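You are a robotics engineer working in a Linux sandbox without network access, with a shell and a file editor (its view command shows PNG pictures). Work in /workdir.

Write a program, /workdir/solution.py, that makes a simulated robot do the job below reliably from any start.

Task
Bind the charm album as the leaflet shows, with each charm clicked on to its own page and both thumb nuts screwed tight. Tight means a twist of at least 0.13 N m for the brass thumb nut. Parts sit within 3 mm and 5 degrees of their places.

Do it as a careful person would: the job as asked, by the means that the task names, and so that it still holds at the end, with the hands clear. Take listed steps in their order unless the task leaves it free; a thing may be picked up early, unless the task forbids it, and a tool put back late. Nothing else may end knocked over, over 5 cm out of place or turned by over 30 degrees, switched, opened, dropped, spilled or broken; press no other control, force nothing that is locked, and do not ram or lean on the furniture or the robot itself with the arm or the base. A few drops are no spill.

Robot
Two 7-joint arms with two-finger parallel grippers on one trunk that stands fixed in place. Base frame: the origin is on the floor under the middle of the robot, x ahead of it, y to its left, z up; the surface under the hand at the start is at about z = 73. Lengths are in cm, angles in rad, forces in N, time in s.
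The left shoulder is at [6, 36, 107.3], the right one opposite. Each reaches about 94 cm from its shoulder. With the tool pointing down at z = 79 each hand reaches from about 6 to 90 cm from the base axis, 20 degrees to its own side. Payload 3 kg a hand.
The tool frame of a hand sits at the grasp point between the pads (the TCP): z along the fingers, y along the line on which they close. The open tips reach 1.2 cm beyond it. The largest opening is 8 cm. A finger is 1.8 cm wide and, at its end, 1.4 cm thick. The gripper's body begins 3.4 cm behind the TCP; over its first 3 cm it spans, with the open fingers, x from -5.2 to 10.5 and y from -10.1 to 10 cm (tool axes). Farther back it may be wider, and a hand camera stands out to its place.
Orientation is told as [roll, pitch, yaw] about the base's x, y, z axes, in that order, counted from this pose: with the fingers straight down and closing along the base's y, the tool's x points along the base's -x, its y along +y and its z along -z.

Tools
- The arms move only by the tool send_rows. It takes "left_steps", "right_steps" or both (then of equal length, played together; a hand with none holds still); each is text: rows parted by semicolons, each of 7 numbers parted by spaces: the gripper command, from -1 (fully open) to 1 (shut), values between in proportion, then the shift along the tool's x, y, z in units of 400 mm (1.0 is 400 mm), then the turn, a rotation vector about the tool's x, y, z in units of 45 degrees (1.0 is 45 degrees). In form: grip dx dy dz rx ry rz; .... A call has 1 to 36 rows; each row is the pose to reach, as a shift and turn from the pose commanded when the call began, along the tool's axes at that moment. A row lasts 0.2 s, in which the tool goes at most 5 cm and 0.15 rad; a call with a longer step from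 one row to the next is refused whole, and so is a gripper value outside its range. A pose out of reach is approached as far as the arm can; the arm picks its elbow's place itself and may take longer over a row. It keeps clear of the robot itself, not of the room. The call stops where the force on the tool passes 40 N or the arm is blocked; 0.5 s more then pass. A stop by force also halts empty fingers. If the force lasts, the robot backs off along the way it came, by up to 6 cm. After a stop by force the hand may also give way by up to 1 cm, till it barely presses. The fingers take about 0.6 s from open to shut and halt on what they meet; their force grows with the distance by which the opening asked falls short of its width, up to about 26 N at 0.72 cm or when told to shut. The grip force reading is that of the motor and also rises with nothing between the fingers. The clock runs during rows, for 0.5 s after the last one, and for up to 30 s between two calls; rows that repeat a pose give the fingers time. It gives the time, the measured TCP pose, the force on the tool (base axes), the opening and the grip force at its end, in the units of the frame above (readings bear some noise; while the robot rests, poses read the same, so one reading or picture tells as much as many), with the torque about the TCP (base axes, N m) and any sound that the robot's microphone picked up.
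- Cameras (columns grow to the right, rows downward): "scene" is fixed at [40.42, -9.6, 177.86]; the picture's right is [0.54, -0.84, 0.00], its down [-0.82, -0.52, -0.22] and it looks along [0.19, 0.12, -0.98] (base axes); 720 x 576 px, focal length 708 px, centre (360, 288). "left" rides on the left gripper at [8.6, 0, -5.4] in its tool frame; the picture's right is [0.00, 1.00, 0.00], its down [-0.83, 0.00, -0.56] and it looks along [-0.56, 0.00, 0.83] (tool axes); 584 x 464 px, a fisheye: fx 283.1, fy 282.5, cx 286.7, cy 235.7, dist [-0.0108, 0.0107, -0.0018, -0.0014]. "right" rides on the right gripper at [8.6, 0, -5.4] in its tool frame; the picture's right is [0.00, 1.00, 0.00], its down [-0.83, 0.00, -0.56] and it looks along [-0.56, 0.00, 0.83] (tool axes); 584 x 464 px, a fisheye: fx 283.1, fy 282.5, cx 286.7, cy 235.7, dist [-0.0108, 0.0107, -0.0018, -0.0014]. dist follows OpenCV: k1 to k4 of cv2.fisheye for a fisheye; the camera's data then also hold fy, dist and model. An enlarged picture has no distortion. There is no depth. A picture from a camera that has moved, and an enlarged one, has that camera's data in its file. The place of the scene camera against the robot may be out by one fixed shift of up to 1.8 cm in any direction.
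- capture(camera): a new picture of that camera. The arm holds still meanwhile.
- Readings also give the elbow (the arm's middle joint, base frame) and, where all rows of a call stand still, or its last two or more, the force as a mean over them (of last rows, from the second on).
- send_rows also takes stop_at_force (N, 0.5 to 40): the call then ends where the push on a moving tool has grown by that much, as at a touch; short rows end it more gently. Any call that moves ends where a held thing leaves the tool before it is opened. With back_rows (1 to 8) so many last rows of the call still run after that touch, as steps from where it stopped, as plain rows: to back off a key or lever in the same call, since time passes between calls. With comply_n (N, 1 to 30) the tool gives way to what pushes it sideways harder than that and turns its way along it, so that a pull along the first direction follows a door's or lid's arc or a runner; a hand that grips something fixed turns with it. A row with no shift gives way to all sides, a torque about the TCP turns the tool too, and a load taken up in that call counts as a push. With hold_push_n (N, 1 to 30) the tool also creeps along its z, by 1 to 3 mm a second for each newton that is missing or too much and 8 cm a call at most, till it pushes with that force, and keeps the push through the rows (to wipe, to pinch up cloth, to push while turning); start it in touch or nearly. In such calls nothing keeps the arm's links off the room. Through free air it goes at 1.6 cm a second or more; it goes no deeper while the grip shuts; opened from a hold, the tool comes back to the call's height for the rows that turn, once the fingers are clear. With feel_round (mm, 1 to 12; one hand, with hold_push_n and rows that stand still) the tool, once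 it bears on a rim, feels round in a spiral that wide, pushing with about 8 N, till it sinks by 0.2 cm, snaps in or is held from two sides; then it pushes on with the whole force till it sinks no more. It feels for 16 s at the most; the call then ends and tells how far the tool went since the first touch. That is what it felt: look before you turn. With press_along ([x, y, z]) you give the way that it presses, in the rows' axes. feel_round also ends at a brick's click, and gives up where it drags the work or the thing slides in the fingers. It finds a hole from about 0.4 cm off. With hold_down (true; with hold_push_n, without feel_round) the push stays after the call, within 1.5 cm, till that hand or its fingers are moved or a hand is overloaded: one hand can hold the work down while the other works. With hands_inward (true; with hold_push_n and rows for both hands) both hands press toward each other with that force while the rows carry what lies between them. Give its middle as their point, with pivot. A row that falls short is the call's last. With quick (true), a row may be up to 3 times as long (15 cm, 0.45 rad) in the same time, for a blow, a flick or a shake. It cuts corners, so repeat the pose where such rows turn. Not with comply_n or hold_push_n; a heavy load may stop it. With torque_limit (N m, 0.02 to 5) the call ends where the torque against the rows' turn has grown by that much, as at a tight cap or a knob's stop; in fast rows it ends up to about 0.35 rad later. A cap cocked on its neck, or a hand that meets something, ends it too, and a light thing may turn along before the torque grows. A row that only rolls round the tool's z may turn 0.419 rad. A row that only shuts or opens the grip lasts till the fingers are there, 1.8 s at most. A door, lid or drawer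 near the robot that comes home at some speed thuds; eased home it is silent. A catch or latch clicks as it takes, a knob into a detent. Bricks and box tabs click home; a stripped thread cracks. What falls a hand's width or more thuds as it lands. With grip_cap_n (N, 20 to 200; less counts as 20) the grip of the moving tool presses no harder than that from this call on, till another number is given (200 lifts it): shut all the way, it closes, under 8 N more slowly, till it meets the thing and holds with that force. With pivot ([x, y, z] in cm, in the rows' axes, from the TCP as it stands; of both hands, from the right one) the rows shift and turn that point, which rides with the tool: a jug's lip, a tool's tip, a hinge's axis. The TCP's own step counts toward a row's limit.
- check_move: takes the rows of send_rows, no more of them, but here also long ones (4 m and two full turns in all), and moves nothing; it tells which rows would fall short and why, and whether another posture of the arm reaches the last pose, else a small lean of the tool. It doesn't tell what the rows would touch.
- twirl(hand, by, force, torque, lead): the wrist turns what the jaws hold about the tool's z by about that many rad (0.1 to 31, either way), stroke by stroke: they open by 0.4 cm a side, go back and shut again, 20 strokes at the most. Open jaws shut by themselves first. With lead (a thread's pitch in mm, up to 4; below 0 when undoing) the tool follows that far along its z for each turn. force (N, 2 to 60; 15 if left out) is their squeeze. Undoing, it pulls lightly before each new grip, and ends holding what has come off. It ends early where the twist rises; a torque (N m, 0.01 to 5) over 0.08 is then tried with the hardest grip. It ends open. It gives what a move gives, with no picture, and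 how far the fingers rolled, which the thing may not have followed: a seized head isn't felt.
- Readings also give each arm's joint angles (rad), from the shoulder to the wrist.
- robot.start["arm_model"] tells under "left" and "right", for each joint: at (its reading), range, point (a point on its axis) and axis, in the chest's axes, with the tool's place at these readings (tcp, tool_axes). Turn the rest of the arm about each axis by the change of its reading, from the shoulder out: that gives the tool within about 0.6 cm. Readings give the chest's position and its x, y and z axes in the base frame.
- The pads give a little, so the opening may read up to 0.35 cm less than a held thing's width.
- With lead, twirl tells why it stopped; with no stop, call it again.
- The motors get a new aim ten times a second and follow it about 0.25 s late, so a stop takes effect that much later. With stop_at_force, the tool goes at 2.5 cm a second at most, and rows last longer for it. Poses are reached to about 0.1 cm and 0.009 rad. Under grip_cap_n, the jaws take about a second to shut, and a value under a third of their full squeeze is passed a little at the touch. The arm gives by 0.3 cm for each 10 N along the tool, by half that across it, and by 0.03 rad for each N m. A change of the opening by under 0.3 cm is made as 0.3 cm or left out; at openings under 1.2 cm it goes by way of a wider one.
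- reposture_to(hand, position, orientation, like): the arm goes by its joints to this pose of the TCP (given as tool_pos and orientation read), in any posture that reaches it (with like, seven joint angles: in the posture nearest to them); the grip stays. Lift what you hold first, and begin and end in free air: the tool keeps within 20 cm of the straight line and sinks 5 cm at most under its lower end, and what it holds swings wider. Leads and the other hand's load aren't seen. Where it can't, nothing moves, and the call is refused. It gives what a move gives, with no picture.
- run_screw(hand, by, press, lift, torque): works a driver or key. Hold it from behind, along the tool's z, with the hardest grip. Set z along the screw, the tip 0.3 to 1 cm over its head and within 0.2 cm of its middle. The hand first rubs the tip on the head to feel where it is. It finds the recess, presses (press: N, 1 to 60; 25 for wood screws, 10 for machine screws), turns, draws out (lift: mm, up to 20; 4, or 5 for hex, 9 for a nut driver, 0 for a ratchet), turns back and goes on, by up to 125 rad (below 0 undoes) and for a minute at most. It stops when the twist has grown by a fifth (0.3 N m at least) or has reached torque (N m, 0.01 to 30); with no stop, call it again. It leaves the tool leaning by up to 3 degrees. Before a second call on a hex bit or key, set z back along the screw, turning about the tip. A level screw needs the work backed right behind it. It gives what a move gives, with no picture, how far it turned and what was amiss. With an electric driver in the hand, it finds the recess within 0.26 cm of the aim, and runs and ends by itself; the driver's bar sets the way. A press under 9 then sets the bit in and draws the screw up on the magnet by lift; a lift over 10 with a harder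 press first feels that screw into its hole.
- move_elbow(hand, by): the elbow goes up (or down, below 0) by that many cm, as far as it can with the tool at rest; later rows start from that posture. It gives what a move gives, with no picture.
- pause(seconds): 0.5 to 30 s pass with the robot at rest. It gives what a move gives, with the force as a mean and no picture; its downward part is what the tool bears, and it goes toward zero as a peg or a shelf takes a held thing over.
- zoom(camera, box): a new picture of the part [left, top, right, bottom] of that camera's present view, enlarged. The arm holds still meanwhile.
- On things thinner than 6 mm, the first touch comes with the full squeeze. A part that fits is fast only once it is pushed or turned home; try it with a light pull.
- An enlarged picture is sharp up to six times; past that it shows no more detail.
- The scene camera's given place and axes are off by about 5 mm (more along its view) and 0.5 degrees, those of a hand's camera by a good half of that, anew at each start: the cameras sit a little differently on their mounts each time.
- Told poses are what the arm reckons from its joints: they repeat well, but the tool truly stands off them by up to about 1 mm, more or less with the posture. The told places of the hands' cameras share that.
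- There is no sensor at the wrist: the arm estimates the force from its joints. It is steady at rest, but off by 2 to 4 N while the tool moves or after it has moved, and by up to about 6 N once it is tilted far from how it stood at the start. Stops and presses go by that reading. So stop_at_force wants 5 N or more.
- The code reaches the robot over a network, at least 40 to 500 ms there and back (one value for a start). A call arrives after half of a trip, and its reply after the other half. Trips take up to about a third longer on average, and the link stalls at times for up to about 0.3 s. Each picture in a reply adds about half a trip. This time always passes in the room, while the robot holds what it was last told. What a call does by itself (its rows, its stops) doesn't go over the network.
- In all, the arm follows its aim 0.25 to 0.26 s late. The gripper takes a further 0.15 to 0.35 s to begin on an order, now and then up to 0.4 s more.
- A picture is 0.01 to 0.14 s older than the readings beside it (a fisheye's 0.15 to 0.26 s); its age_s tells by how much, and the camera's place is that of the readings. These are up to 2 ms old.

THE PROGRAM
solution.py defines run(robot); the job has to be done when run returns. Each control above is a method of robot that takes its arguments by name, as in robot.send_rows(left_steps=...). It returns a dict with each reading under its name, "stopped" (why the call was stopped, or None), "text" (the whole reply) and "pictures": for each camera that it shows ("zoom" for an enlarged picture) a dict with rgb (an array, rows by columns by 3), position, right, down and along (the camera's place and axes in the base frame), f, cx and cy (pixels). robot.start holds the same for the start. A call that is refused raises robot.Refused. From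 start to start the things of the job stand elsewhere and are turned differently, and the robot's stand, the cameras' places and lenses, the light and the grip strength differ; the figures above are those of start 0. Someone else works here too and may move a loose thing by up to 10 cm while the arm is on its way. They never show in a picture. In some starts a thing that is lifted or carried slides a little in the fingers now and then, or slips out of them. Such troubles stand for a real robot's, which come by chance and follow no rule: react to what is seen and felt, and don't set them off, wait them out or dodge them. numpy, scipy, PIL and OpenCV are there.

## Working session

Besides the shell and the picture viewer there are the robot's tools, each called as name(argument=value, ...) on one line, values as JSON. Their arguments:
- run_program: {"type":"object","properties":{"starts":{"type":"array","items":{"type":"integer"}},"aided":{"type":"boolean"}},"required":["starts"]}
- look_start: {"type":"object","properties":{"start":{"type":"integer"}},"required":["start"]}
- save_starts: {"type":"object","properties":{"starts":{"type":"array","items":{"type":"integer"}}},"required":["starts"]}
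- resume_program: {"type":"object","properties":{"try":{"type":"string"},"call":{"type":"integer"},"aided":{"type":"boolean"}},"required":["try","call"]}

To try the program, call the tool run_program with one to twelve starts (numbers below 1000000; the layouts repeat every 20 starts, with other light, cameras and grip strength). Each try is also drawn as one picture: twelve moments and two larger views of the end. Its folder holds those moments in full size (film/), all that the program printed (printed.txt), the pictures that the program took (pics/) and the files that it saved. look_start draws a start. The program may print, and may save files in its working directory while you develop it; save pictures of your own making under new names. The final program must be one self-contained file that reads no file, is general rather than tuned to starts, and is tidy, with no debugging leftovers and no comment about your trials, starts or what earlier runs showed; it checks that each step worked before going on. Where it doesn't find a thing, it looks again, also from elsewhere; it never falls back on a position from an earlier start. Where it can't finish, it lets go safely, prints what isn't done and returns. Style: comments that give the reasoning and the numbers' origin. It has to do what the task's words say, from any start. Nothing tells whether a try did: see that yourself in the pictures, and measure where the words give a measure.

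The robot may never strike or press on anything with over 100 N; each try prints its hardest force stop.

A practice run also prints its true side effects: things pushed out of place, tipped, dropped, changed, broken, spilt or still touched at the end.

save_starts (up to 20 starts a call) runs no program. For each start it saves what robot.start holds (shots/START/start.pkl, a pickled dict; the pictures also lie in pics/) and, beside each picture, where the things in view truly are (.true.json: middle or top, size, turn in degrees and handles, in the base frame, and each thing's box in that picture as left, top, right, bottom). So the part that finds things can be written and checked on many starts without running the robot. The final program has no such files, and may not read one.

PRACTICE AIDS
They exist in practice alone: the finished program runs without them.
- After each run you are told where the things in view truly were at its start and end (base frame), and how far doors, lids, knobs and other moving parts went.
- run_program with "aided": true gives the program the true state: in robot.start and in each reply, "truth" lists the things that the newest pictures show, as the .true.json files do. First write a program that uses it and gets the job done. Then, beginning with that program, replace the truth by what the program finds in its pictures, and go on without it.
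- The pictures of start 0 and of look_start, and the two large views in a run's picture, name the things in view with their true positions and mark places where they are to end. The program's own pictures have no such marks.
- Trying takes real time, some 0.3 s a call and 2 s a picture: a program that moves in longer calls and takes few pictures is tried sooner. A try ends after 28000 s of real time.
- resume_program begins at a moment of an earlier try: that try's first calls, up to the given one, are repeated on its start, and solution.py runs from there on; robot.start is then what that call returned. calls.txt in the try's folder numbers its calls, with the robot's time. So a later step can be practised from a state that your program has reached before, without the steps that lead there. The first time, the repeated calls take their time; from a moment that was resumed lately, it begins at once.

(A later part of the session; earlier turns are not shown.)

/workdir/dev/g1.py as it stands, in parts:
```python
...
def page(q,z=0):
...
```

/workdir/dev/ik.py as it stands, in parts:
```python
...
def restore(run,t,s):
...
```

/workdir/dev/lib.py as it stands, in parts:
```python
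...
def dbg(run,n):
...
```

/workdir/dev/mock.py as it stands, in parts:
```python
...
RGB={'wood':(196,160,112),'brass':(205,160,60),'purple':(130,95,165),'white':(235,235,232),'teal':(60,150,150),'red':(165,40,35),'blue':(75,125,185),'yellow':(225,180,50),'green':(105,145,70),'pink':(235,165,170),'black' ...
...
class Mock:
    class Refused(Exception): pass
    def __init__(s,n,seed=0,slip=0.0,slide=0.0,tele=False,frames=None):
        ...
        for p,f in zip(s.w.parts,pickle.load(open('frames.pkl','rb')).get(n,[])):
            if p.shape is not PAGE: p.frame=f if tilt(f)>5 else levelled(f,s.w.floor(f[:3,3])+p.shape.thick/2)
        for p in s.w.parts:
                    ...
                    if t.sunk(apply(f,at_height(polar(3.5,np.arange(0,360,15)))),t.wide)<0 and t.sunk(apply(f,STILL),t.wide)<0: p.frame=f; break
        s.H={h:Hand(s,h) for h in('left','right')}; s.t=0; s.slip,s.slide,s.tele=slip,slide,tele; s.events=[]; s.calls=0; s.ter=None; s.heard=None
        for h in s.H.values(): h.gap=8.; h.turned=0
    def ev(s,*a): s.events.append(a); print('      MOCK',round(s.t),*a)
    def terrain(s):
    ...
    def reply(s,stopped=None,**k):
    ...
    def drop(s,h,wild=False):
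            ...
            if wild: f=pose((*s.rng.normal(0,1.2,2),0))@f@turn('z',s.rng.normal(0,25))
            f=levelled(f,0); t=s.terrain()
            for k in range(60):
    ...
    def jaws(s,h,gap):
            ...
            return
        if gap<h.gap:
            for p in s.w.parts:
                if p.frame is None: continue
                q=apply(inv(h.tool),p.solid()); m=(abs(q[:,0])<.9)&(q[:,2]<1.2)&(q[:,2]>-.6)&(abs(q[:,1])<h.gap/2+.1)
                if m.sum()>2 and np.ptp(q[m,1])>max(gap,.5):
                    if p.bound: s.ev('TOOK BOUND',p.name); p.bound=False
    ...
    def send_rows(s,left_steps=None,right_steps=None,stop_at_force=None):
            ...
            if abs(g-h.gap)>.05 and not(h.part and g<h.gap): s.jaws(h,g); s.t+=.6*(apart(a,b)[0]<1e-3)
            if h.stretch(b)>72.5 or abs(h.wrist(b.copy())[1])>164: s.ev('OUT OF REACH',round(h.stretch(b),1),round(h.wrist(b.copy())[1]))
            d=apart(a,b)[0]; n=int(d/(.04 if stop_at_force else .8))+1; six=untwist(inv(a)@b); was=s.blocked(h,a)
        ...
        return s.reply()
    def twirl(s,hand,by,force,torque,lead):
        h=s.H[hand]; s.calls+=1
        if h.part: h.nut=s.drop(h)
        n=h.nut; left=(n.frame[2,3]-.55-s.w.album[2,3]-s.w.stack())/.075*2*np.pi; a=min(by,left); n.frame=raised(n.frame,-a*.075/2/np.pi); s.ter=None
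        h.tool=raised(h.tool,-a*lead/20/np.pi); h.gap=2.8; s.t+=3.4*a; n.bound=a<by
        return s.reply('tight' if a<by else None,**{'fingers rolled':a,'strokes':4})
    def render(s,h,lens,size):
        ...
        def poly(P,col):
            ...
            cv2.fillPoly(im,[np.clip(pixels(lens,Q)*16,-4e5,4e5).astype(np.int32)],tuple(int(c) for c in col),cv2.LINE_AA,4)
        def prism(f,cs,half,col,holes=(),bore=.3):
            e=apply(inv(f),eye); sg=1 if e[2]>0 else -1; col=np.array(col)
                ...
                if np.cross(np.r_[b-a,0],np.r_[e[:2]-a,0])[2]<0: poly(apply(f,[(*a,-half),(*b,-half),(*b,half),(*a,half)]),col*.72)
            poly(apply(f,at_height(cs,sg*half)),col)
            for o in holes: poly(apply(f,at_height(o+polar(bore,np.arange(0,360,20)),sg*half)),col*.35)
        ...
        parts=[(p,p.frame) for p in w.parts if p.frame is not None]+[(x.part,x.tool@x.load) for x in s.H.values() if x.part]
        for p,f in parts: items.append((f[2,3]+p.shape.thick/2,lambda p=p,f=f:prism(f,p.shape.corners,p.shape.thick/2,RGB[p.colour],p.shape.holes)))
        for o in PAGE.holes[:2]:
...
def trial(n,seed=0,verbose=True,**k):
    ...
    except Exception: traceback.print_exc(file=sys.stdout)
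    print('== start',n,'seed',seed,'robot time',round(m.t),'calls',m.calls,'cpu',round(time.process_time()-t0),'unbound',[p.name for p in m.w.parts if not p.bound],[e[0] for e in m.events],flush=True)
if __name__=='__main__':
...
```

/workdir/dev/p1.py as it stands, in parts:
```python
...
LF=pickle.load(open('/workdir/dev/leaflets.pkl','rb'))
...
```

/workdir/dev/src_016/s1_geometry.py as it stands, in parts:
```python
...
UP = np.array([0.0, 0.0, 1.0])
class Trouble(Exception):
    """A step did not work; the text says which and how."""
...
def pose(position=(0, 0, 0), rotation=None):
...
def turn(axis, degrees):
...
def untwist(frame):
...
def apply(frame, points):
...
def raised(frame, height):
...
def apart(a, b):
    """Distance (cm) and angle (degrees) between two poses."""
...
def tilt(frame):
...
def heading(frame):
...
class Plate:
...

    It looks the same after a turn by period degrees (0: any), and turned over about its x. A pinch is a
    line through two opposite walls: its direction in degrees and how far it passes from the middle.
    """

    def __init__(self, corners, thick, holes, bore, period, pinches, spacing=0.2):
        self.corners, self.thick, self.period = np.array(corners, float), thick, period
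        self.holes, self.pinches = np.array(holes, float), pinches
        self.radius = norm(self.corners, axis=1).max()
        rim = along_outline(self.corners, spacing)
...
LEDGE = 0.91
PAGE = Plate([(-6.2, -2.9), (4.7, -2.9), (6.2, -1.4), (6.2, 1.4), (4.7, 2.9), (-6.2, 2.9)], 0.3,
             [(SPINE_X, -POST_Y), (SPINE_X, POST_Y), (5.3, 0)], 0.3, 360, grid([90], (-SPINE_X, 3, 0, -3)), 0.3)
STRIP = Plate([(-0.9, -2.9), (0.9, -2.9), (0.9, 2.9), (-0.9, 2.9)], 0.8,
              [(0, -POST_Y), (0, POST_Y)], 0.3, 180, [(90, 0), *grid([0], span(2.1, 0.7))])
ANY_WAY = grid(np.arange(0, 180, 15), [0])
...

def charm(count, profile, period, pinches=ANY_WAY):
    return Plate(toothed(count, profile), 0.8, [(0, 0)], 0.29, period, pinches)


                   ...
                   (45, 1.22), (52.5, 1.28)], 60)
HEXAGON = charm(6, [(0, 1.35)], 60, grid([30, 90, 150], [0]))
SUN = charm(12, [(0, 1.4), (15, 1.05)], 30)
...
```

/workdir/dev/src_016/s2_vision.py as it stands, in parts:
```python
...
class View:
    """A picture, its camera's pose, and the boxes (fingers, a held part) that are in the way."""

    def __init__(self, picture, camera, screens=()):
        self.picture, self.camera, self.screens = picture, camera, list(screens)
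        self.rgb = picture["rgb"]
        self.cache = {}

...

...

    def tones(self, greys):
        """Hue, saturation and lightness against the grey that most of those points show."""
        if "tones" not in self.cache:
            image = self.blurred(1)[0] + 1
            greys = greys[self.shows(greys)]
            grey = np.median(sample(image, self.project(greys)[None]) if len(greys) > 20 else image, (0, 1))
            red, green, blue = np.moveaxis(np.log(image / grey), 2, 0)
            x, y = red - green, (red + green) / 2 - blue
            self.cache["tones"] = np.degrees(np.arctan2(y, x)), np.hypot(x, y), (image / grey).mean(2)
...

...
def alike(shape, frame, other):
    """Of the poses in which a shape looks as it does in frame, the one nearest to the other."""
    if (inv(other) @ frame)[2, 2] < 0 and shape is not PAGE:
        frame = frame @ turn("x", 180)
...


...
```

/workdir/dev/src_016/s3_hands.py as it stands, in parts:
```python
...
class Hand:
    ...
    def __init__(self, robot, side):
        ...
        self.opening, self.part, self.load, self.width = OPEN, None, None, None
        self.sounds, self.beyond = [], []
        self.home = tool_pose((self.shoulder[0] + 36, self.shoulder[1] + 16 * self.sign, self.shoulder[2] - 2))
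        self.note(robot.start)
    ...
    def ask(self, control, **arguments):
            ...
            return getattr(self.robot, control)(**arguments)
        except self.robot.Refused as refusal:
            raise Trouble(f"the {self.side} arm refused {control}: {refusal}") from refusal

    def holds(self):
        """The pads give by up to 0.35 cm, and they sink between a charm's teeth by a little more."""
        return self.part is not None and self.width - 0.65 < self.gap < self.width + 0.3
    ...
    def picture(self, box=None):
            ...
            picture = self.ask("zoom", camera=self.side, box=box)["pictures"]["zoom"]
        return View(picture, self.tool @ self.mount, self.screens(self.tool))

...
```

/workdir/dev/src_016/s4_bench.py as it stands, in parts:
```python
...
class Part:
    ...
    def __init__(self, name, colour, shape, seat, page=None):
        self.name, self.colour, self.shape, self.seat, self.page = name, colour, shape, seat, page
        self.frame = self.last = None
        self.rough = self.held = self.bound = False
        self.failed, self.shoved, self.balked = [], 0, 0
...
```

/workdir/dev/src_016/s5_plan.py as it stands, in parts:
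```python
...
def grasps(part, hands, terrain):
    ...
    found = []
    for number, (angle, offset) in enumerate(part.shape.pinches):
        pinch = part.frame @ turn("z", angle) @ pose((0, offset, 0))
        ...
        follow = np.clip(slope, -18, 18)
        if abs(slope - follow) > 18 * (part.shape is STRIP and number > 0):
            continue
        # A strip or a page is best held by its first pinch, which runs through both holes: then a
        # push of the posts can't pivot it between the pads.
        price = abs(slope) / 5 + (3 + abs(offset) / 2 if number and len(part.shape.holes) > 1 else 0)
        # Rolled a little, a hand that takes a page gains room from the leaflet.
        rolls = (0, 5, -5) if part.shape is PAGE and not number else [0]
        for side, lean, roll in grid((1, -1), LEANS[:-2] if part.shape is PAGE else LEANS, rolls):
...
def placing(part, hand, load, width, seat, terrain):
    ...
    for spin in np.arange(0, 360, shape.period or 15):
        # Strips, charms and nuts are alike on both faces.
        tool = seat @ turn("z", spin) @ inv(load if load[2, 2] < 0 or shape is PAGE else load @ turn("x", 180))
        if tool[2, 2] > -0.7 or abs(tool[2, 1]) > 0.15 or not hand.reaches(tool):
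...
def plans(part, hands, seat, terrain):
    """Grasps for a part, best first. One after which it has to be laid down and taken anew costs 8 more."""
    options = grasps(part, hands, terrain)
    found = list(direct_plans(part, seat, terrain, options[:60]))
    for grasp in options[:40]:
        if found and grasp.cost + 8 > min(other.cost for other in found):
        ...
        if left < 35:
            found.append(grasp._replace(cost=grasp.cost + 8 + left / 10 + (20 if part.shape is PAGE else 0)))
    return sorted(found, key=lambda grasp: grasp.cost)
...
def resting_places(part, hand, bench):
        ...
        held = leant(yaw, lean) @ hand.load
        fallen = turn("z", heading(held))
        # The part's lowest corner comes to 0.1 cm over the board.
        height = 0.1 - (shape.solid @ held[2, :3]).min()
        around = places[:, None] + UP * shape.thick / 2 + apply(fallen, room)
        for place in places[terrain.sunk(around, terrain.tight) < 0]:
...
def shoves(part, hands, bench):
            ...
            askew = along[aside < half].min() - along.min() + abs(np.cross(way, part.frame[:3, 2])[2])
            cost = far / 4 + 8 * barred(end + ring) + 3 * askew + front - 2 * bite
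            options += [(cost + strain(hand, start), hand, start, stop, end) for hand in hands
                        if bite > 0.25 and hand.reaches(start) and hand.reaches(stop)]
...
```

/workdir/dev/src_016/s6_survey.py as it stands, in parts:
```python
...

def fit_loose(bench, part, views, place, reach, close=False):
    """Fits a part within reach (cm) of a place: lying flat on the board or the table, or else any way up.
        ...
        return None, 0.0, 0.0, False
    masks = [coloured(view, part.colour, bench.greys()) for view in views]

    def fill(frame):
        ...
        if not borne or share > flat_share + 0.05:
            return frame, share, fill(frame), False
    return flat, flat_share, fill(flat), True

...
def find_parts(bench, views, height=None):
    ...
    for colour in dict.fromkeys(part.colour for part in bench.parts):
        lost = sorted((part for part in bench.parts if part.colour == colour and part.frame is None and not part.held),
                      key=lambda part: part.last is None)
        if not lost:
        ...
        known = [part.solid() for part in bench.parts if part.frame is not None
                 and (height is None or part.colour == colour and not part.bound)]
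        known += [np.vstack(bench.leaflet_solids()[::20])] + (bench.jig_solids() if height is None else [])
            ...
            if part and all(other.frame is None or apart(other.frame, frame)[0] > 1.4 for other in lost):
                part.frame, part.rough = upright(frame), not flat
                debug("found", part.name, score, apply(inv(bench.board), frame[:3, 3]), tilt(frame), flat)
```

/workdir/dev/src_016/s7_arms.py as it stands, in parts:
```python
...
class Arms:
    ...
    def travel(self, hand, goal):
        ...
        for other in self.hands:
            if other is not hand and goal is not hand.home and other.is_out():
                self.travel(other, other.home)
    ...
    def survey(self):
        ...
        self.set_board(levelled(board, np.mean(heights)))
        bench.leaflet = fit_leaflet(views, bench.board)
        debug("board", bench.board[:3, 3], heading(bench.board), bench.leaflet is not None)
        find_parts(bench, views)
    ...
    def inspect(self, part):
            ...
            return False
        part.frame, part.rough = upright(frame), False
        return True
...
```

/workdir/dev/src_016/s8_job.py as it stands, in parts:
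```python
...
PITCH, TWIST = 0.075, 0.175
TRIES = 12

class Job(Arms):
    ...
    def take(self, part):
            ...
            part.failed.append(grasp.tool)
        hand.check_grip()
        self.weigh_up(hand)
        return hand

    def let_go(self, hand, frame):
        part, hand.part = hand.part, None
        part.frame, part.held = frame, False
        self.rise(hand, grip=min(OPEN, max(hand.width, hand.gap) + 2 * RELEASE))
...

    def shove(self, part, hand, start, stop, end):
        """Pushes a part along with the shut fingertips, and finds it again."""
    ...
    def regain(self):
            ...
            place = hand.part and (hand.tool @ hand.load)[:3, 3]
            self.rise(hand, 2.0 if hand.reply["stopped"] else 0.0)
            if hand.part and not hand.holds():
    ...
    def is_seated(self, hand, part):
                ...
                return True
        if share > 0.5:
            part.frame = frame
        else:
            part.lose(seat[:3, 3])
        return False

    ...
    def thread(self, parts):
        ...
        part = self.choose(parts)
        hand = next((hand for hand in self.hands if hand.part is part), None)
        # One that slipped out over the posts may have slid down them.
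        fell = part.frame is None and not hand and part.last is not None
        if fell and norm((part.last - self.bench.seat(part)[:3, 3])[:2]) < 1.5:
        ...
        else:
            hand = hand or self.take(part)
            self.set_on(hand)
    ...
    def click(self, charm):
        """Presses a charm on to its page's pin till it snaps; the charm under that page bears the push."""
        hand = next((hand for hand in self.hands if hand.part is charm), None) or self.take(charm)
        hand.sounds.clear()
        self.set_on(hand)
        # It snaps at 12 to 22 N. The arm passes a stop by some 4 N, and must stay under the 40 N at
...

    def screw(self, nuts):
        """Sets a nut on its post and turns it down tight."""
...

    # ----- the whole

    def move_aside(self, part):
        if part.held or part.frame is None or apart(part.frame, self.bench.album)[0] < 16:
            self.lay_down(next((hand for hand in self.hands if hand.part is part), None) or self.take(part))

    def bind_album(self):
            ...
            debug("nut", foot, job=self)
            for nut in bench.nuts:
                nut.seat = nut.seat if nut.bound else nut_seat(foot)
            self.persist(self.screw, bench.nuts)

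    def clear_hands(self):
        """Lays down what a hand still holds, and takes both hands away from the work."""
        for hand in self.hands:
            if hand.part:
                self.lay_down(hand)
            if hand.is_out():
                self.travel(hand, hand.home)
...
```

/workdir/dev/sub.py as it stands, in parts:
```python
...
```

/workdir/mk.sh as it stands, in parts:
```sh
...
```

```bash
cd /workdir/dev && grep -h "held white hex" ../runs/016_*/printed.txt | awk '{print $NF}' | sort | uniq -c; cat > e18.py <<'E'
from sub import sub
# --- sided shapes, firm pinches
sub('s1','''    It looks the same after a turn by period degrees (0: any), and turned over about its x. A pinch is a
    line through two opposite walls: its direction in degrees and how far it passes from the middle.
    """

    def __init__(self, corners, thick, holes, bore, period, pinches, spacing=0.2):
        self.corners, self.thick, self.period = np.array(corners, float), thick, period
        self.holes, self.pinches = np.array(holes, float), pinches
''','''    Its outline is the same after a turn by period degrees (0: any), and turned over about its x; if it is
    sided, its z is the face that has to end up. A pinch is a line through two opposite walls: its direction
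    in degrees and how far it passes from the middle. Makeshifts are pinches that hold it less well.
    """

    def __init__(self, corners, thick, holes, bore, period, pinches, makeshifts=(), sided=False, spacing=0.2):
        self.corners, self.thick, self.period, self.sided = np.array(corners, float), thick, period, sided
        self.holes = np.array(holes, float)
        self.pinches = [(*pinch, True) for pinch in pinches] + [(*pinch, False) for pinch in makeshifts]
''')
sub('s1','''PAGE = Plate([(-6.2''','''# A strip or a page is best held in line with both holes: then a push of the posts can't pivot it in the pads.
PAGE = Plate([(-6.2''')
sub('s1','''0.3, 360, grid([90], (-SPINE_X, 3, 0, -3)), 0.3)''','''0.3, 360, [(90, -SPINE_X)], grid([90], (3, 0, -3)),
             sided=True, spacing=0.3)''')
sub('s1','''[(90, 0), *grid([0], span(2.1, 0.7))])''','''[(90, 0)], grid([0], span(2.1, 0.7)))''')
sub('s1','''def charm(count, profile, period, pinches=ANY_WAY):
    return Plate(toothed(count, profile), 0.8, [(0, 0)], 0.29, period, pinches)''','''def charm(count, profile, period, pinches=ANY_WAY, makeshifts=()):
    return Plate(toothed(count, profile), 0.8, [(0, 0)], 0.29, period, pinches, makeshifts, sided=True)''')
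sub('s1','''grid([30, 90, 150], [0]))''','''grid([30, 90, 150], [0]), grid([0, 60, 120], [0]))''')
sub('s2','''< 0 and shape is not PAGE:''','''< 0 and not shape.sided:''')
sub('s5','''    for number, (angle, offset) in enumerate(part.shape.pinches):''','''    for angle, offset, firm in part.shape.pinches:''')
sub('s5','''(part.shape is STRIP and number > 0):
            continue
        # A strip or a page is best held by its first pinch, which runs through both holes: then a
        # push of the posts can't pivot it between the pads.
        price = abs(slope) / 5 + (3 + abs(offset) / 2 if number and len(part.shape.holes) > 1 else 0)''','''(part.shape is STRIP and not firm):
            continue
        price = abs(slope) / 5 + (0 if firm else 3 + abs(offset) / 2)''')
sub('s5','''is PAGE and not number else''','''is PAGE and firm else''')
sub('s5','''        # Strips, charms and nuts are alike on both faces.
        tool = seat @ turn("z", spin) @ inv(load if load[2, 2] < 0 or shape is PAGE else load @ turn("x", 180))''','''        tool = seat @ turn("z", spin) @ inv(load if load[2, 2] < 0 or shape.sided else load @ turn("x", 180))''')
sub('s5','''    """Grasps for a part, best first. One after which it has to be laid down and taken anew costs 8 more."""''','''    """Grasps for a part, best first.

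    One after which it has to be laid down and taken anew costs 8 more, and 12 on top if it then shows its back.
    """''')
sub('s5','''            found.append(grasp._replace(cost=grasp.cost + 8 + left / 10 + (20 if part.shape is PAGE else 0)))''','''            more = 20 * (part.shape is PAGE) + 12 * (part.shape.sided and grasp.load[2, 2] > 0)
            found.append(grasp._replace(cost=grasp.cost + 8 + left / 10 + more))''')
sub('s5','''        fallen = turn("z", heading(held))
''','''        fallen = turn("z", heading(held)) @ turn("x", 180 * (held[2, 2] < 0))
''')
sub('s5','''        around = places[:, None] + UP * shape.thick / 2 + apply(fallen, room)''','''        around = places[:, None] + UP * shape.thick / 2 + apply(upright(fallen), room)''')
sub('s5','''            cost = far / 4 + 8 * barred(end + ring) + 3 * askew + front - 2 * bite
''','''            # A charm that stands should fall on its back.
            onto_face = part.shape.sided * max(0.0, way @ part.frame[:3, 2])
            cost = far / 4 + 8 * barred(end + ring) + 3 * askew + 8 * onto_face + front - 2 * bite
''')
# --- colour cast per camera
sub('s2','''    """A picture, its camera's pose, and the boxes (fingers, a held part) that are in the way."""

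    def __init__(self, picture, camera, screens=()):
        self.picture, self.camera, self.screens = picture, camera, list(screens)
''','''    """A picture, its camera's pose and colour cast, and the boxes (fingers, a held part) that are in the way."""

    def __init__(self, picture, camera, screens=(), cast=None):
        self.picture, self.camera, self.screens, self.cast = picture, camera, list(screens), cast
''')
sub('s2','''    def tones(self, greys):
        """Hue, saturation and lightness against the grey that most of those points show."""
        if "tones" not in self.cache:
            image = self.blurred(1)[0] + 1
            greys = greys[self.shows(greys)]
            grey = np.median(sample(image, self.project(greys)[None]) if len(greys) > 20 else image, (0, 1))
            red, green, blue = np.moveaxis(np.log(image / grey), 2, 0)
''','''    def grey(self, greys):
        """The colour that most of those points show."""
        image, greys = self.blurred(1)[0] + 1, greys[self.shows(greys)]
        return np.median(sample(image, self.project(greys)[None]) if len(greys) > 20 else image, (0, 1))

    def tones(self, greys):
        """Hue, saturation and lightness against that grey. A close picture shows too little of it for the cast."""
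        if "tones" not in self.cache:
            image, grey = self.blurred(1)[0] + 1, self.grey(greys)
            red, green, blue = np.moveaxis(np.log(image / (grey if self.cast is None else self.cast)), 2, 0)
''')
sub('s3','''        self.sounds, self.beyond = [], []
''','''        self.sounds, self.beyond, self.cast = [], [], None
''')
sub('s3','''self.tool @ self.mount, self.screens(self.tool))''','''self.tool @ self.mount, self.screens(self.tool), self.cast)''')
sub('s7','''        bench.leaflet = fit_leaflet(views, bench.board)
''','''        for view, hand, _ in shots[::2]:
            hand.cast = view.grey(bench.greys())
        bench.leaflet = fit_leaflet(views, bench.board)
''')
# --- faces
sub('s4','''        self.frame = self.last = None
''','''        # A charm's back is bare wood.
        self.colours = (colour, "wood") if page else (colour,)
        self.frame = self.last = None
''')
sub('s6','''def fit_loose(bench''','''def facing(part, frame, views, greys):
    """Of a part's pose and the same turned over, the one with z on a charm's front, or else with z up."""
    frame, votes = upright(frame), 0.0
    for view in views if part.page else ():
        eye = apply(inv(frame), view.camera[:3, 3])
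        spots = apply(frame, at_height(polar(0.7, np.arange(0, 360, 15)), np.sign(eye[2]) * part.shape.thick / 2))
        if abs(eye[2]) > 0.15 * norm(eye) and view.shows(spots).mean() > 0.4:
            hue, saturation, _ = (sample(tone, view.project(spots[view.shows(spots)])[None]) for tone in view.tones(greys))
            # In light or shade wood has hue 61 to 64 and saturation 0.5 to 0.7; gold, the nearest, 69 and 0.7 up.
            bare = np.mean((np.abs(hue - 62) < 5.5) & (np.abs(saturation - 0.58) < 0.2)) > 0.4
            votes += eye[2] / norm(eye) * (-1 if bare else 1)
    return frame if votes >= 0 else frame @ turn("x", 180)


def fit_loose(bench''')
sub('s6','''    masks = [coloured(view, part.colour, bench.greys()) for view in views]
''','''    masks = [np.max([coloured(view, colour, bench.greys()) for colour in part.colours], 0) for view in views]
''')
sub('s6','''            return frame, share, fill(frame), False
    return flat, flat_share, fill(flat), True''','''            return facing(part, frame, views, bench.greys()), share, fill(frame), False
    return facing(part, flat, views, bench.greys()), flat_share, fill(flat), True''')
sub('s6','''if part.colour == colour and part.frame is None and not part.held),
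                      key=lambda part: part.last is None)''','''
                       if colour in part.colours and part.frame is None and not part.held),
                      key=lambda part: part.last is None)''')
sub('s6','''lost = sorted((part for part in bench.parts \n''','''lost = sorted((part for part in bench.parts\n''')
sub('s6','''(height is None or part.colour == colour and not part.bound)''','''(height is None or colour in part.colours and not part.bound)''')
sub('s6','''= upright(frame), not flat''','''= frame, not flat''')
sub('s7','''= upright(frame), False''','''= frame, False''')
sub('s7','''        if share > 0.5:
            hand.load = load
''','''        if share > 0.5:
            if hand.part.page:
                load = inv(hand.tool) @ facing(hand.part, hand.tool @ load, [view], self.bench.greys())
            hand.load = load
''')
# --- refusals, travel
sub('s3','''        except self.robot.Refused as refusal:
''','''        except self.robot.Refused as refusal:
            # A call can also be broken off half way, so the arm's place is read anew.
            with suppress(self.robot.Refused):
                self.note(self.robot.pause(seconds=0.5))
''')
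sub('s7','''if other is not hand and goal is not hand.home and other.is_out():''','''if other is not hand and goal is not hand.home and other.is_out() and not other.part:''')
sub('s7','''        hand.check_grip()
        if stopped:
            raise Trouble(f"the {hand.side} arm was stopped''','''        if not stopped and np.greater(apart(hand.tool, goal), (0.4, 2)).any():
            debug("short", hand.side, change(goal, hand.tool), hand.reply[hand.side + "_joint angles"], hand.stretch(goal), hand.wrist(goal), hand.reply["text"][-300:])
            stopped = hand.move(goal, goal)
        hand.check_grip()
        if stopped:
            raise Trouble(f"the {hand.side} arm was stopped''')
sub('s8','''            self.rise(hand, 2.0 if hand.reply["stopped"] else 0.0)''','''            # The jaws are set first: left shut on a nut that is on its thread, they would lift the album.
            self.rise(hand, 2.0 if hand.reply["stopped"] else 0.0, grip=hand.opening)''')
# --- hand-over
sub('s8','''    def shove(self, part''','''    def turn_over(self, giver):
        """Passes a charm whose back is to the palm to the other hand, face to face, and gives that hand."""
        part, board = giver.part, self.bench.board
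        taker = next(hand for hand in self.hands if hand is not giver)
        # Both tools lie level, rolled by 45 degrees so that their jaws cross; each then needs 10 cm under it.
        lying = -45 * giver.sign, (-giver.sign * np.pi / 2, 0, 0)
        self.travel(giver, tool_pose((board[0, 3] - 10, 0, board[2, 3] + 14), *lying))
        self.weigh_up(giver)
        frame = giver.tool @ giver.load
        tool = tool_pose(frame[:3, 3] + giver.tool[:3, 2], 45 * taker.sign, np.negative(lying[1]))
        width = 2 * np.abs(part.shape.solid @ frame[:3, :3].T @ tool[:3, 1]).max()
        taker.opening = width + 1.4
        self.travel(taker, tool @ pose((0, 0, -6)))
        try:
            taker.move(tool @ pose((0, 0, -1.5)), step=1.5)
            taker.touch(tool)
            debug("meet", change(tool, taker.tool), width, view=taker.look(frame[:3, 3], 3.0), shape=part.shape, frame=frame)
            taker.move(taker.tool, grip=SHUT)
            taker.part, taker.load, taker.width = part, inv(taker.tool) @ frame, width
        finally:
            leaver = giver if taker.holds() else taker
            debug("met", taker.gap, taker.reply[taker.side + "_wrist_force"], taker.holds())
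            leaver.part = None
            leaver.move(leaver.tool @ pose((0, 0, -8)), step=2.0, grip=width + 1.4)
        if leaver is taker:
            raise Trouble(f"the {taker.side} hand gets no hold of the {part.name}")
        self.weigh_up(taker)
        return taker

    def shove(self, part''')
sub('s8','''        hand.sounds.clear()
''','''        # Held askew by over 11 degrees it is laid down and taken anew before it is turned over.
        if hand.load[2, 2] > 0.98:
            hand = self.turn_over(hand)
        hand.sounds.clear()
''')
s=open('/workdir/src/s8_job.py').read()
a=s.index('    def screw(self'); b=s.index('    # ----- the whole')
s=s[:a]+'''    def run_down(self, hand, nut, tight):
        """Turns the nut at the jaws toward its pose when tight, and lets go. Says whether the twist was reached."""
        hand.opening = NUT_OPENING
        # It takes some 38 rad; a call of four strokes turns it by 10.4.
        for _ in range(6):
            stopped = hand.note(hand.ask("twirl", hand=hand.side, by=10.4, force=15, torque=TWIST, lead=10 * PITCH))
            sunk = hand.reply["fingers rolled"] * PITCH / (2 * np.pi)
            nut.frame = raised(tight, max(0.0, nut.frame[2, 3] - tight[2, 3] - sunk))
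            debug("twirl", stopped, hand.reply["fingers rolled"], hand.reply["strokes"], (hand.tool - nut.frame)[:3, 3], hand.gap, hand.sounds)
            if stopped:
                break
            # The strokes let the hand wander by a millimetre, so it is set on the nut's axis again.
            hand.touch(pose(nut.frame[:3, 3] + UP * NUT_BITE, hand.tool[:3, :3]))
        self.rise(hand, grip=NUT_OPENING)
        return "torque asked" in str(stopped)

    def screw(self, nuts, foot):
        """Sets a nut on the post at that foot and turns it down tight. One that is on it is never pulled."""
        bench = self.bench
        for nut in nuts:
            nut.seat = nut.seat if nut.bound else nut_seat(foot)
        top = bench.album @ nut_seat(foot)
        nut = next((nut for nut in nuts if nut.frame is not None and apart(nut.frame, top)[0] < 0.9), None)
        if nut:
            tool = tool_pose(nut.frame[:3, 3] + UP * NUT_BITE, heading(bench.album) + 90)
            hand = self.nearest(tool)
            hand.opening = NUT_OPENING
            self.travel(hand, raised(tool, 2.0))
            hand.touch(tool, step=0.45)
        else:
            nut = self.choose(nuts)
            hand = self.hand_with(nut)
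            self.set_on(hand)
            hand.part, nut.held, nut.frame = None, False, bench.seat(nut)
        tight = bench.album @ pose((*foot, STACK + NUT.thick / 2))
        reached = self.run_down(hand, nut, tight)
        views = self.looks(hand, nut.solid(), hand.tool, 2, margin=1.2)
        frame, share = locate(NUT, views, [raised(tight, z) for z in np.arange(-0.2, 1.0, 0.1)],
                              grid(span(0.3, 0.1), span(0.3, 0.1), [0]), LEVEL * (1, 1, 3, 10, 10, 1), guess=nut.frame)
        debug("nut", share, change(tight, frame), view=views, shape=NUT, frame=frame)
        if share > 0.45:
            nut.frame = frame
        elif not reached:
            nut.lose(top[:3, 3])
            self.seek(nut)
        # The pictures give its height to 0.1 cm, and half of its way down the thread is 0.25.
        nut.bound = reached and nut.frame[2, 3] < tight[2, 3] + 0.25
        if not nut.bound:
            raise Trouble(f"the {nut.name} isn't tight on the album")

'''+s[b:]
open('/workdir/src/s8_job.py','w').write(s)
sub('s8','''            for nut in bench.nuts:
                nut.seat = nut.seat if nut.bound else nut_seat(foot)
            self.persist(self.screw, bench.nuts)''','''            self.persist(self.screw, bench.nuts, foot)''')
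sub('s8','''TRIES = 12''','''# Jaws 0.45 cm clear of a nut also clear the other post; a TCP 0.9 cm over its middle keeps the tips off the page.
NUT_OPENING, NUT_BITE = 2 * NUT.radius + 0.9, 0.9
TRIES = 12''')
sub('s8','''    def let_go(self''','''    def hand_with(self, part):
        return next((hand for hand in self.hands if hand.part is part), None) or self.take(part)

    def let_go(self''')
sub('s8','''        hand = next((hand for hand in self.hands if hand.part is charm), None) or self.take(charm)''','''        hand = self.hand_with(charm)''')
sub('s8','''next((hand for hand in self.hands if hand.part is part), None) or self.take(part))''','''self.hand_with(part))''')
sub('s8','''        hand = next((hand for hand in self.hands if hand.part is part), None)
        # One that slipped out over the posts may have slid down them.
        fell = part.frame is None and not hand and part.last is not None''','''        # One that slipped out over the posts may have slid down them.
        fell = part.frame is None and not part.held and part.last is not None''')
sub('s8','''            hand = hand or self.take(part)''','''            hand = self.hand_with(part)''')
sub('s8','''        """Lays down what a hand still holds, and takes both hands away from the work."""
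        for hand in self.hands:
            if hand.part:
                self.lay_down(hand)
''','''        """Lays down what a hand still holds, at worst right under it, and takes both hands away from the work."""
        for hand in self.hands:
            if hand.part:
                with suppress(Trouble):
                    self.lay_down(hand)
            if hand.part:
                hand.touch(raised(hand.tool, self.bench.board[2, 3] + TABLE_Z - hand.tool[2, 3]), step=0.45)
                self.let_go(hand, hand.tool @ hand.load)
''')
E
python3 e18.py && cd .. && ./mk.sh && grep -n "upright\|\.pinches" src/*.py
```

```text
      3 2.1
      3 2.11
      3 2.12
src/s1_geometry.py:128:        self.pinches = [(*pinch, True) for pinch in pinches] + [(*pinch, False) for pinch in makeshifts]
src/s2_vision.py:270:    """Poses with the part's axis anywhere from upright to level, some 10 degrees apart, and spun about it."""
src/s5_plan.py:19:def upright(frame):
src/s5_plan.py:71:    for angle, offset, firm in part.shape.pinches:
src/s5_plan.py:193:        around = places[:, None] + UP * shape.thick / 2 + apply(upright(fallen), room)
src/s6_survey.py:90:    frame, votes = upright(frame), 0.0
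src/s8_job.py:173:        """Whether no hand could get at a part, or at a nut upright, once the album has that many leaves."""
```

```bash
cd /workdir/dev && cat > e19.py <<'E'
from sub import sub
sub('s6','''    """Of a part's pose and the same turned over, the one with z on a charm's front, or else with z up."""
    frame, votes = upright(frame), 0.0
''','''    """A part's pose, but turned over if it is a charm and the views show that its z is on its back."""
    votes = 0.0
''')
sub('s6','''facing(part, frame, views, bench.greys()), share''','''facing(part, upright(frame), views, bench.greys()), share''')
sub('s7','''            if hand.part.page:
                load = inv(hand.tool) @ facing(hand.part, hand.tool @ load, [view], self.bench.greys())
            hand.load = load
''','''            hand.load = inv(hand.tool) @ facing(hand.part, hand.tool @ load, [view], self.bench.greys())
''')
M='/workdir/dev/mock.py'
sub(M,'''            f=levelled(f,0); t=s.terrain()''','''            back=p.page is not None and (f[2,2]<0 or wild and s.rng.random()<.4)
            f=levelled(f,0)@turn('x',180*back); t=s.terrain()''')
sub(M,'''        if gap<h.gap:
            for p in s.w.parts:''','''        if gap<h.gap:
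            for o in s.H.values():
                if o.part and norm((o.tool@o.load-h.tool)[:3,3])<1.5:
                    h.part=o.part; h.load=inv(h.tool)@o.tool@o.load; o.part=None; h.gap=np.ptp(apply(h.load,h.part.shape.solid)[:,1])-.2; s.ev('handover',h.load[:3,3].round(2),h.load[2,2].round(2)); return
            for p in s.w.parts:''')
sub(M,'''        def prism(f,cs,half,col,holes=(),bore=.3):''','''        def prism(f,cs,half,col,holes=(),bore=.3,back=None):''')
sub(M,'''            poly(apply(f,at_height(cs,sg*half)),col)''','''            poly(apply(f,at_height(cs,sg*half)),back if back and sg<0 else col)''')
sub(M,'''RGB[p.colour],p.shape.holes)))''','''RGB[p.colour],p.shape.holes,back=p.page and RGB['wood'])))''')
sub(M,'''s.reply('tight' if a<by''','''s.reply('torque asked for' if a<by''')
sub(M,'''        if h.part: h.nut=s.drop(h)
        n=h.nut;''','''        if h.part: s.drop(h)
        n=min(s.w.nuts,key=lambda n:apart(n.frame,h.tool)[0]); assert apart(n.frame,h.tool)[0]<1.3
        if s.slip and s.rng.random()<.15: h.gap=1.7; s.ev('broke off'); raise s.Refused('broke off')
        n=n;''')
sub(M,'''    def twirl(s''','''    def pause(s,seconds): s.t+=seconds; return s.reply()
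    def twirl(s''')
sub(M,'''            if p.shape is not PAGE: p.frame=f if tilt(f)>5''','''            if p.page and tilt(f)>70: f=f if f[:2,2]@(f-s.w.board)[:2,3]>0 else f@turn('x',180)
            elif p.page: f=upright(f)
            if p.shape is not PAGE: p.frame=f if tilt(f)>5''')
sub(M,'''        s.H={h:Hand''','''        if os.environ.get('FLIP'):
            for p in s.w.charms:
                if tilt(p.frame)<5: p.frame=p.frame@turn('x',180)
        s.H={h:Hand''')
sub(M,'''    print('== start',n''','''    if any(p.frame is not None and p.frame[2,2]<0 for p in m.w.charms): print('BACK UP')
    print('== start',n''')
sub(M,'''            if h.stretch(b)>72.5 or''','''            if b[2,2]>-.5: pass
            elif h.stretch(b)>72.5 or''')
E
python3 e19.py; (FLIP=1 timeout 550 python3 mock.py 7 v=1 > /tmp/a.txt 2>&1 &  timeout 550 python3 mock.py 13 v=1 > /tmp/b.txt 2>&1; wait); grep -vE "sight|seat|peck|held|push" /tmp/a.txt | cut -c1-200 | head -90; grep -E "hexagon|nut|twirl|==|Try|Trace|Error|BACK" /tmp/b.txt | cut -c1-200
```

```text
  22 board [60.97 -3.01 74.7 ] -90.0 True
  22 found thumb nut 1.27 [ 0.3  -7.87 -0.05] 0.0 True
  22 found thumb nut 1.17 [-10.56 -10.98  -0.05] 0.0 True
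  22 found gold ring 1.13 [-12.33   3.3   -0.21] 3.8 False
  22 found purple flower 1.14 [27.78 12.15 -0.2 ] 0.0 True
  22 found white hexagon 0.75 [31.25 18.78 -0.21] 78.6 False
  22 found teal sun 1.02 [-34.17   9.76  -0.2 ] 0.0 True
  22 found spine strip 1.17 [-24.46 -18.66  -0.67] 33.93 False
  22 found spine strip 1.11 [ -1.95 -14.35  -0.2 ] 0.0 True
  22 found red cog 1.09 [ 31.41 -16.98  -0.2 ] 0.0 True
  22 found spine strip 1.05 [-9.03 -3.15 -0.23] 5.46 False
  22 found spine strip 1.01 [-31.85   3.64   0.07] 14.97 False
  22 found spine strip 1.01 [-9.78  9.75 -0.2 ] 0.0 True
      MOCK 26 HIT hand None [31.3 21.4  8.5] None
Trying again: the right arm was stopped on its way: force.
      MOCK 31 HIT hand None [31.3 21.4  8.5] None
Trying again: the right arm was stopped on its way: force.
      MOCK 36 HIT hand None [31.3 21.4  8.5] None
Trying again: the right arm was stopped on its way: force.
      MOCK 41 HIT hand None [31.3 21.4  8.5] None
Trying again: the right arm was stopped on its way: force.
      MOCK 45 HIT hand None [31.3 21.4  8.5] None
Trying again: the right arm was stopped on its way: force.
      MOCK 50 HIT hand None [31.3 21.4  8.5] None
Trying again: the right arm was stopped on its way: force.
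      MOCK 55 HIT hand None [31.3 21.4  8.5] None
Trying again: the right arm was stopped on its way: force.
      MOCK 60 HIT hand None [31.3 21.4  8.5] None
Trying again: the right arm was stopped on its way: force.
      MOCK 64 HIT hand None [31.3 21.4  8.5] None
Trying again: the right arm was stopped on its way: force.
      MOCK 69 HIT hand None [31.3 21.4  8.5] None
Trying again: the right arm was stopped on its way: force.
      MOCK 74 HIT hand None [31.3 21.4  8.5] None
Trying again: the right arm was stopped on its way: force.
      MOCK 79 HIT hand None [31.3 21.4  8.5] None
Trying again: the right arm was stopped on its way: force.
Giving up: the right arm was stopped on its way: force.
Not done: blue page, yellow page, green page, pink page, black page, thumb nut, thumb nut, gold ring, purple flower, white hexagon, teal sun, red cog, spine strip, spine strip, spine strip, spine stri
BACK UP
== start 7 seed 0 robot time 86 calls 45 cpu 22 unbound ['blue page', 'yellow page', 'green page', 'pink page', 'black page', 'thumb nut', 'thumb nut', 'gold ring', 'purple flower', 'white hexagon', '
  23 found thumb nut 1.05 [-13.69 -10.09  -0.04] 0.78 False
  23 found thumb nut 1.05 [-12.45 -19.66  -1.15] 1.56 False
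  43 found white hexagon 1.02 [-32.76 -18.07  -0.75] 79.76 False
  62 inspected thumb nut 0.75 0.98 0.0
  66 inspected thumb nut 0.76 0.99 0.0
  84 inspected white hexagon 0.74 0.2 89.98
 341 seek white hexagon
 341 found white hexagon 1.15 [-5.66  0.45  1.02] 61.36 False
 359 inspected white hexagon 0.0 0.0 0
 359 found white hexagon 1.18 [-7.67 -2.72  4.67] 61.37 False
 363 inspected white hexagon 0.36 0.46 63.72
 386 seek white hexagon
 386 found white hexagon 0.85 [-5.2  -2.62  0.3 ] 81.27 False
 394 inspected white hexagon 0.0 0.0 0
 394 found white hexagon 0.73 [-4.72 -3.56  2.87] 72.89 False
 398 inspected white hexagon 0.49 0.27 78.74
Trying again: no hand can get at the white hexagon.
 424 seek white hexagon
 424 found white hexagon 0.37 [-5.08 -2.68  0.03] 72.46 False
 431 inspected white hexagon 0.0 0.0 0
 454 seek white hexagon
 454 found white hexagon 0.5 [-5.15 -2.63  1.19] 71.97 False
 462 inspected white hexagon 0.0 0.0 0
 462 found white hexagon 0.74 [-6.   -4.27  4.9 ] 63.95 False
 466 inspected white hexagon 0.46 0.09 83.19
 478 seek white hexagon
 478 found white hexagon 0.59 [-32.71 -18.01  -0.41] 78.33 False
 487 inspected white hexagon 0.74 0.17 89.86
 487 found white hexagon 0.61 [-32.28 -17.83   0.44] 78.22 False
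 491 inspected white hexagon 0.7 0.11 89.96
 491 found white hexagon 0.9 [-32.3  -17.29   2.93] 78.7 False
 495 inspected white hexagon 0.37 0.03 75.88
Trying again: the white hexagon can't be found.
 504 seek white hexagon
 504 found white hexagon 1.1 [-6.93 -1.82  1.76] 62.32 False
 514 inspected white hexagon 0.62 0.45 88.95
Trying again: no hand can get at the white hexagon.
 540 seek white hexagon
 540 found white hexagon 0.37 [-5.15 -2.69  0.05] 72.22 False
 548 inspected white hexagon 0.0 0.0 0
 571 seek white hexagon
 571 found white hexagon 0.49 [-5.22 -2.71  1.37] 71.67 False
 578 inspected white hexagon 0.0 0.0 0
 578 found white hexagon 0.41 [-5.66 -4.02  4.35] 64.11 False
 582 inspected white hexagon 0.45 0.28 78.57
 594 seek white hexagon
 594 found white hexagon 0.61 [-32.7  -18.01  -0.41] 78.32 False
 603 inspected white hexagon 0.75 0.18 89.77
 603 found white hexagon 0.6 [-32.11 -17.83   0.47] 78.28 False
 607 inspected white hexagon 0.71 0.11 90.0
 607 found white hexagon 0.47 [-31.89 -17.26   3.23] 76.91 False
 612 inspected white hexagon 0.22 0.1 81.86
Trying again: the white hexagon can't be found.
 620 seek white hexagon
 620 found white hexagon 0.7 [-6.9  -1.93  1.76] 62.65 False
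 631 inspected white hexagon 0.57 0.42 87.93
Trying again: no hand can get at the white hexagon.
 657 seek white hexagon
 657 found white hexagon 0.43 [-5.2  -2.59  0.24] 81.47 False
 665 inspected white hexagon 0.0 0.0 0
 687 seek white hexagon
 687 found white hexagon 0.49 [-5.21 -2.71  1.36] 71.65 False
 695 inspected white hexagon 0.0 0.0 0
 695 found white hexagon 0.43 [-5.62 -4.01  4.34] 64.03 False
 699 inspected white hexagon 0.48 0.27 78.43
Trying again: no hand can get at the white hexagon.
 725 seek white hexagon
 725 found white hexagon 0.45 [-5.12 -2.69  0.05] 72.59 False
 732 inspected white hexagon 0.0 0.0 0
 755 seek white hexagon
 755 found white hexagon 0.52 [-4.52 -2.81  1.87] 64.27 False
 765 inspected white hexagon 0.0 0.0 0
 777 seek white hexagon
 777 found white hexagon 0.57 [-32.47 -18.02  -0.43] 78.29 False
 786 inspected white hexagon 0.74 0.19 89.7
 786 found white hexagon 0.61 [-32.45 -17.89   0.17] 78.3 False
 790 inspected white hexagon 0.73 0.11 89.91
 790 found white hexagon 0.5 [-32.29 -17.29   2.94] 78.45 False
 794 inspected white hexagon 0.28 0.08 76.43
Trying again: the white hexagon can't be found.
 803 seek white hexagon
 803 found white hexagon 0.7 [-6.92 -1.82  1.75] 62.29 False
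 813 inspected white hexagon 0.59 0.42 88.02
Trying again: no hand can get at the white hexagon.
 840 seek white hexagon
 840 found white hexagon 0.4 [-5.33 -2.67  0.19] 75.65 False
 847 inspected white hexagon 0.0 0.0 0
 870 seek white hexagon
 870 found white hexagon 0.57 [-4.24 -2.91  1.94] 65.41 False
 880 inspected white hexagon 0.54 0.14 88.64
 880 found white hexagon 0.63 [-4.65 -3.59  3.46] 64.05 False
 884 inspected white hexagon 0.4 0.31 0.0
 895 seek white hexagon
 895 found white hexagon 0.57 [-32.71 -18.01  -0.41] 78.31 False
 905 inspected white hexagon 0.75 0.18 89.73
 905 found white hexagon 0.63 [-32.66 -17.89   0.17] 78.29 False
 909 inspected white hexagon 0.83 0.11 89.7
 909 found white hexagon 0.47 [-31.87 -17.25   3.22] 77.33 False
 913 inspected white hexagon 0.29 0.01 79.87
Trying again: the white hexagon can't be found.
 921 seek white hexagon
 921 found white hexagon 0.73 [-5.95  0.93  1.51] 62.47 False
 940 inspected white hexagon 0.0 0.0 0
 940 found white hexagon 0.47 [-7.74 -2.6   4.83] 61.68 False
 944 inspected white hexagon 0.52 0.56 70.95
 948 sight white hexagon 0.1 [-0.12  0.29 -0.01]
 955 inspected white hexagon 0.46 0.36 84.48
 965 sight white hexagon 0.12 [-0.62  0.6  -0.  ]
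 977 inspected white hexagon 0.48 0.36 78.92
Trying again: no hand can get at the white hexagon.
1003 seek white hexagon
1003 found white hexagon 0.46 [-5.22 -2.57  0.14] 81.08 False
1011 inspected white hexagon 0.0 0.0 0
1011 found white hexagon 0.32 [-4.76 -3.59  3.  ] 73.17 False
1015 inspected white hexagon 0.4 0.34 0.0
1038 seek white hexagon
1038 found white hexagon 0.49 [-5.23 -2.71  1.37] 71.64 False
1048 inspected white hexagon 0.0 0.0 0
1048 found white hexagon 0.33 [-5.98 -4.07  4.38] 63.44 False
1052 inspected white hexagon 0.41 0.05 84.29
1064 seek white hexagon
1064 found white hexagon 0.61 [-32.7  -18.01  -0.41] 78.3 False
1073 inspected white hexagon 0.75 0.18 89.75
1073 found white hexagon 0.59 [-32.64 -17.89   0.16] 78.25 False
1077 inspected white hexagon 0.82 0.11 89.53
1077 found white hexagon 0.46 [-32.31 -17.29   2.94] 78.62 False
1081 inspected white hexagon 0.4 0.05 75.87
Trying again: the white hexagon can't be found.
1090 seek white hexagon
1090 found white hexagon 0.7 [-6.95 -1.78  1.81] 62.38 False
1101 inspected white hexagon 0.62 0.32 89.93
Trying again: no hand can get at the white hexagon.
Giving up: no hand can get at the white hexagon.
Not done: pink page, black page, thumb nut, thumb nut, white hexagon, teal sun, red cog, spine strip, spine strip.
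BACK UP
== start 13 seed 0 robot time 1110 calls 363 cpu 191 unbound ['pink page', 'black page', 'thumb nut', 'thumb nut', 'white hexagon', 'teal sun', 'red cog', 'spine strip', 'spine strip'] []
```

```bash
cd /workdir/dev && cat > t3.py <<'E'
from ik import *
for run,n,s in(('016_start113',53,13),('016_start113',56,13)):
    J,st=restore(run,300,s); d=dbg(run,n); b=J.bench
    ims=[]
    for v in d['V'][:2]:
      for c in('yellow','blue'):
        P=apply(b.board@RAILS[c],sheet(np.arange(-7,7,.025),np.arange(-4,4,.025),-.15)).transpose(1,0,2)
        if v.shows(P.reshape(-1,3)).mean()<.9: continue
        im=sample(v.rgb,v.project(P))[...,::-1].copy()
        for x in range(-6,7): cv2.line(im,((x+7)*40,0),((x+7)*40,320),(0,0,255) if x==0 else (255,255,0),1)
        for y in range(-3,4): cv2.line(im,(0,(y+4)*40),(560,(y+4)*40),(0,0,255) if y==0 else (255,255,0),1)
        ims.append(im)
    print(len(ims))
    if ims: cv2.imwrite(f'/workdir/v/r{n}.png',np.hstack(ims))
E
python3 t3.py; cat > t4.py <<'E'
from mock import *
m=Mock(7); lib.Arms.calibrate=lambda self,hand,page:(setattr(page,'frame',levelled(page.frame,75.15)),True)[1]
J=Job(m); J.survey(); print(untwist(inv(J.bench.board)@J.bench.leaflet),untwist(inv(m.w.board)@m.w.leaflet))
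E
python3 t4.py
```

```text
2
3
[ 2.113 17.307 -1.302 -0.    -0.     0.024] [10.415 17.671 -1.301 -0.    -0.     0.025]
```

View /workdir/v/r53.png

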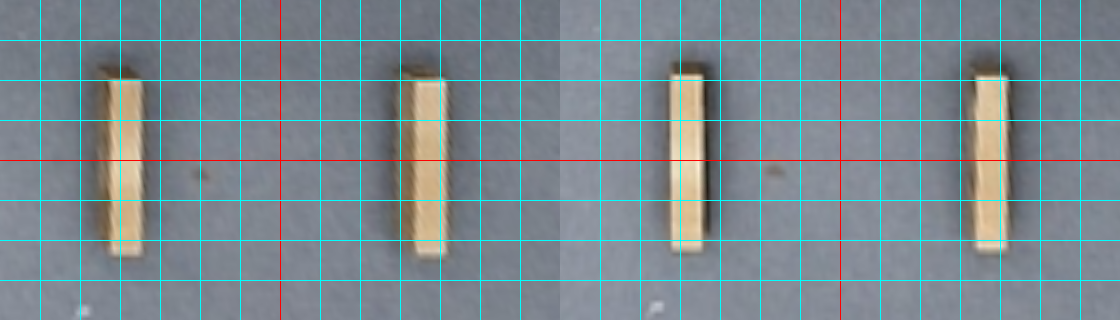

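```bash
cd /workdir/dev && cat l1.py | head -30; cat > t5.py <<'E'
from ik import *
for f in sorted(glob.glob('/workdir/runs/*/')):
    S=sorted(glob.glob(f+'state_*.pkl'))
    if not S: continue
    s=int(f.split('start')[1][:-1])%20; S=pickle.load(open(S[0],'rb'))
    print(f,untwist(inv(S['board'])@S['leaflet'])[[0,1,5]] if S['leaflet'] is not None else None,untwist(LF[s])[[0,1,5]])
E
python3 t5.py
```

```text
from p1 import *
out={}
for s in range(20):
    st=pickle.load(open(f'/workdir/shots/{s}/start.pkl','rb')); b=bench_from(truth(s)); pic=st['pictures']['scene']; v=View(pic,camera_pose(pic))
    fr=[raised(b.board,z)@turn('z',y) for z,y in grid(span(2,.5),span(1,.5))]
    B,sh=locate(BOARD_EDGES,[v],fr,grid(span(3,.2),span(3,.2),[0]),LEVEL*(1,1,10,2,2,1),.2,3)
    frames=[B@pose((x,y,LEAFLET_Z))@turn('z',yaw) for x,y,yaw in grid(span(12,4),BOARD_HIGH[1]+np.array([2,6]),span(10,1))]
    L,s2=locate(LEAFLET_EDGES,[v],frames,grid(span(2,.25),span(2,.25),[0]),LEVEL*(1,1,.1,.01,.01,1),.25,5)
    rel=inv(B)@L; rel=pose((*rel[:2,3],LEAFLET_Z))@turn('z',heading(rel)); ref=''
    if s in STARTS:
        f=pickle.load(open(f'found{s}.pkl','rb')); r2=inv(f[-1])@f[-2]; ref=untwist(r2)[[0,1,5]]*(1,1,57.3); 
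    print(s,round(sh,2),round(s2,2),untwist(rel)[[0,1,5]]*(1,1,57.3),ref,end=' ')
    if s in STARTS: rel=r2
    out[s]=rel; b.leaflet=b.board@rel
    for col in('blue','pink'):
        p=[p for p in b.pages if p.colour==col][0]; t=b.terrain([p])
        tool=pose(apply(p.frame,(SPINE_X,0,.55)))@leant(90,0)
        P=apply(inv(b.leaflet@turn('x',60))@tool,skin(tuple(BODY),.8)); P=P[abs(P[:,0])<21.2]
        print(col,round(t.body_lift(tool),2),'true dist',round(P[:,2].min(),2) if len(P) else None,end=' ')
    print()
pickle.dump(out,open('leaflets.pkl','wb'))
/workdir/runs/015_start10/ [-2.313 18.716 -0.023] [-2.605 19.02  -0.023]
/workdir/runs/015_start15/ [-1.976 17.035 -0.043] [-3.372 17.077 -0.047]
/workdir/runs/015_start4/ [-2.428 19.383 -0.123] [-2.612 19.488 -0.113]
/workdir/runs/015_start5/ [ 2.109 17.638 -0.095] [ 2.355 17.667 -0.099]
/workdir/runs/016_start100/ [-1.854 17.988 -0.087] [-1.657 17.807 -0.087]
/workdir/runs/016_start102/ [-5.316 15.978  0.032] [-5.304 15.932  0.037]
/workdir/runs/016_start104/ [-2.544 19.517 -0.118] [-2.612 19.488 -0.113]
/workdir/runs/016_start113/ [ 4.915 19.011 -0.089] [ 4.918 18.964 -0.086]
```

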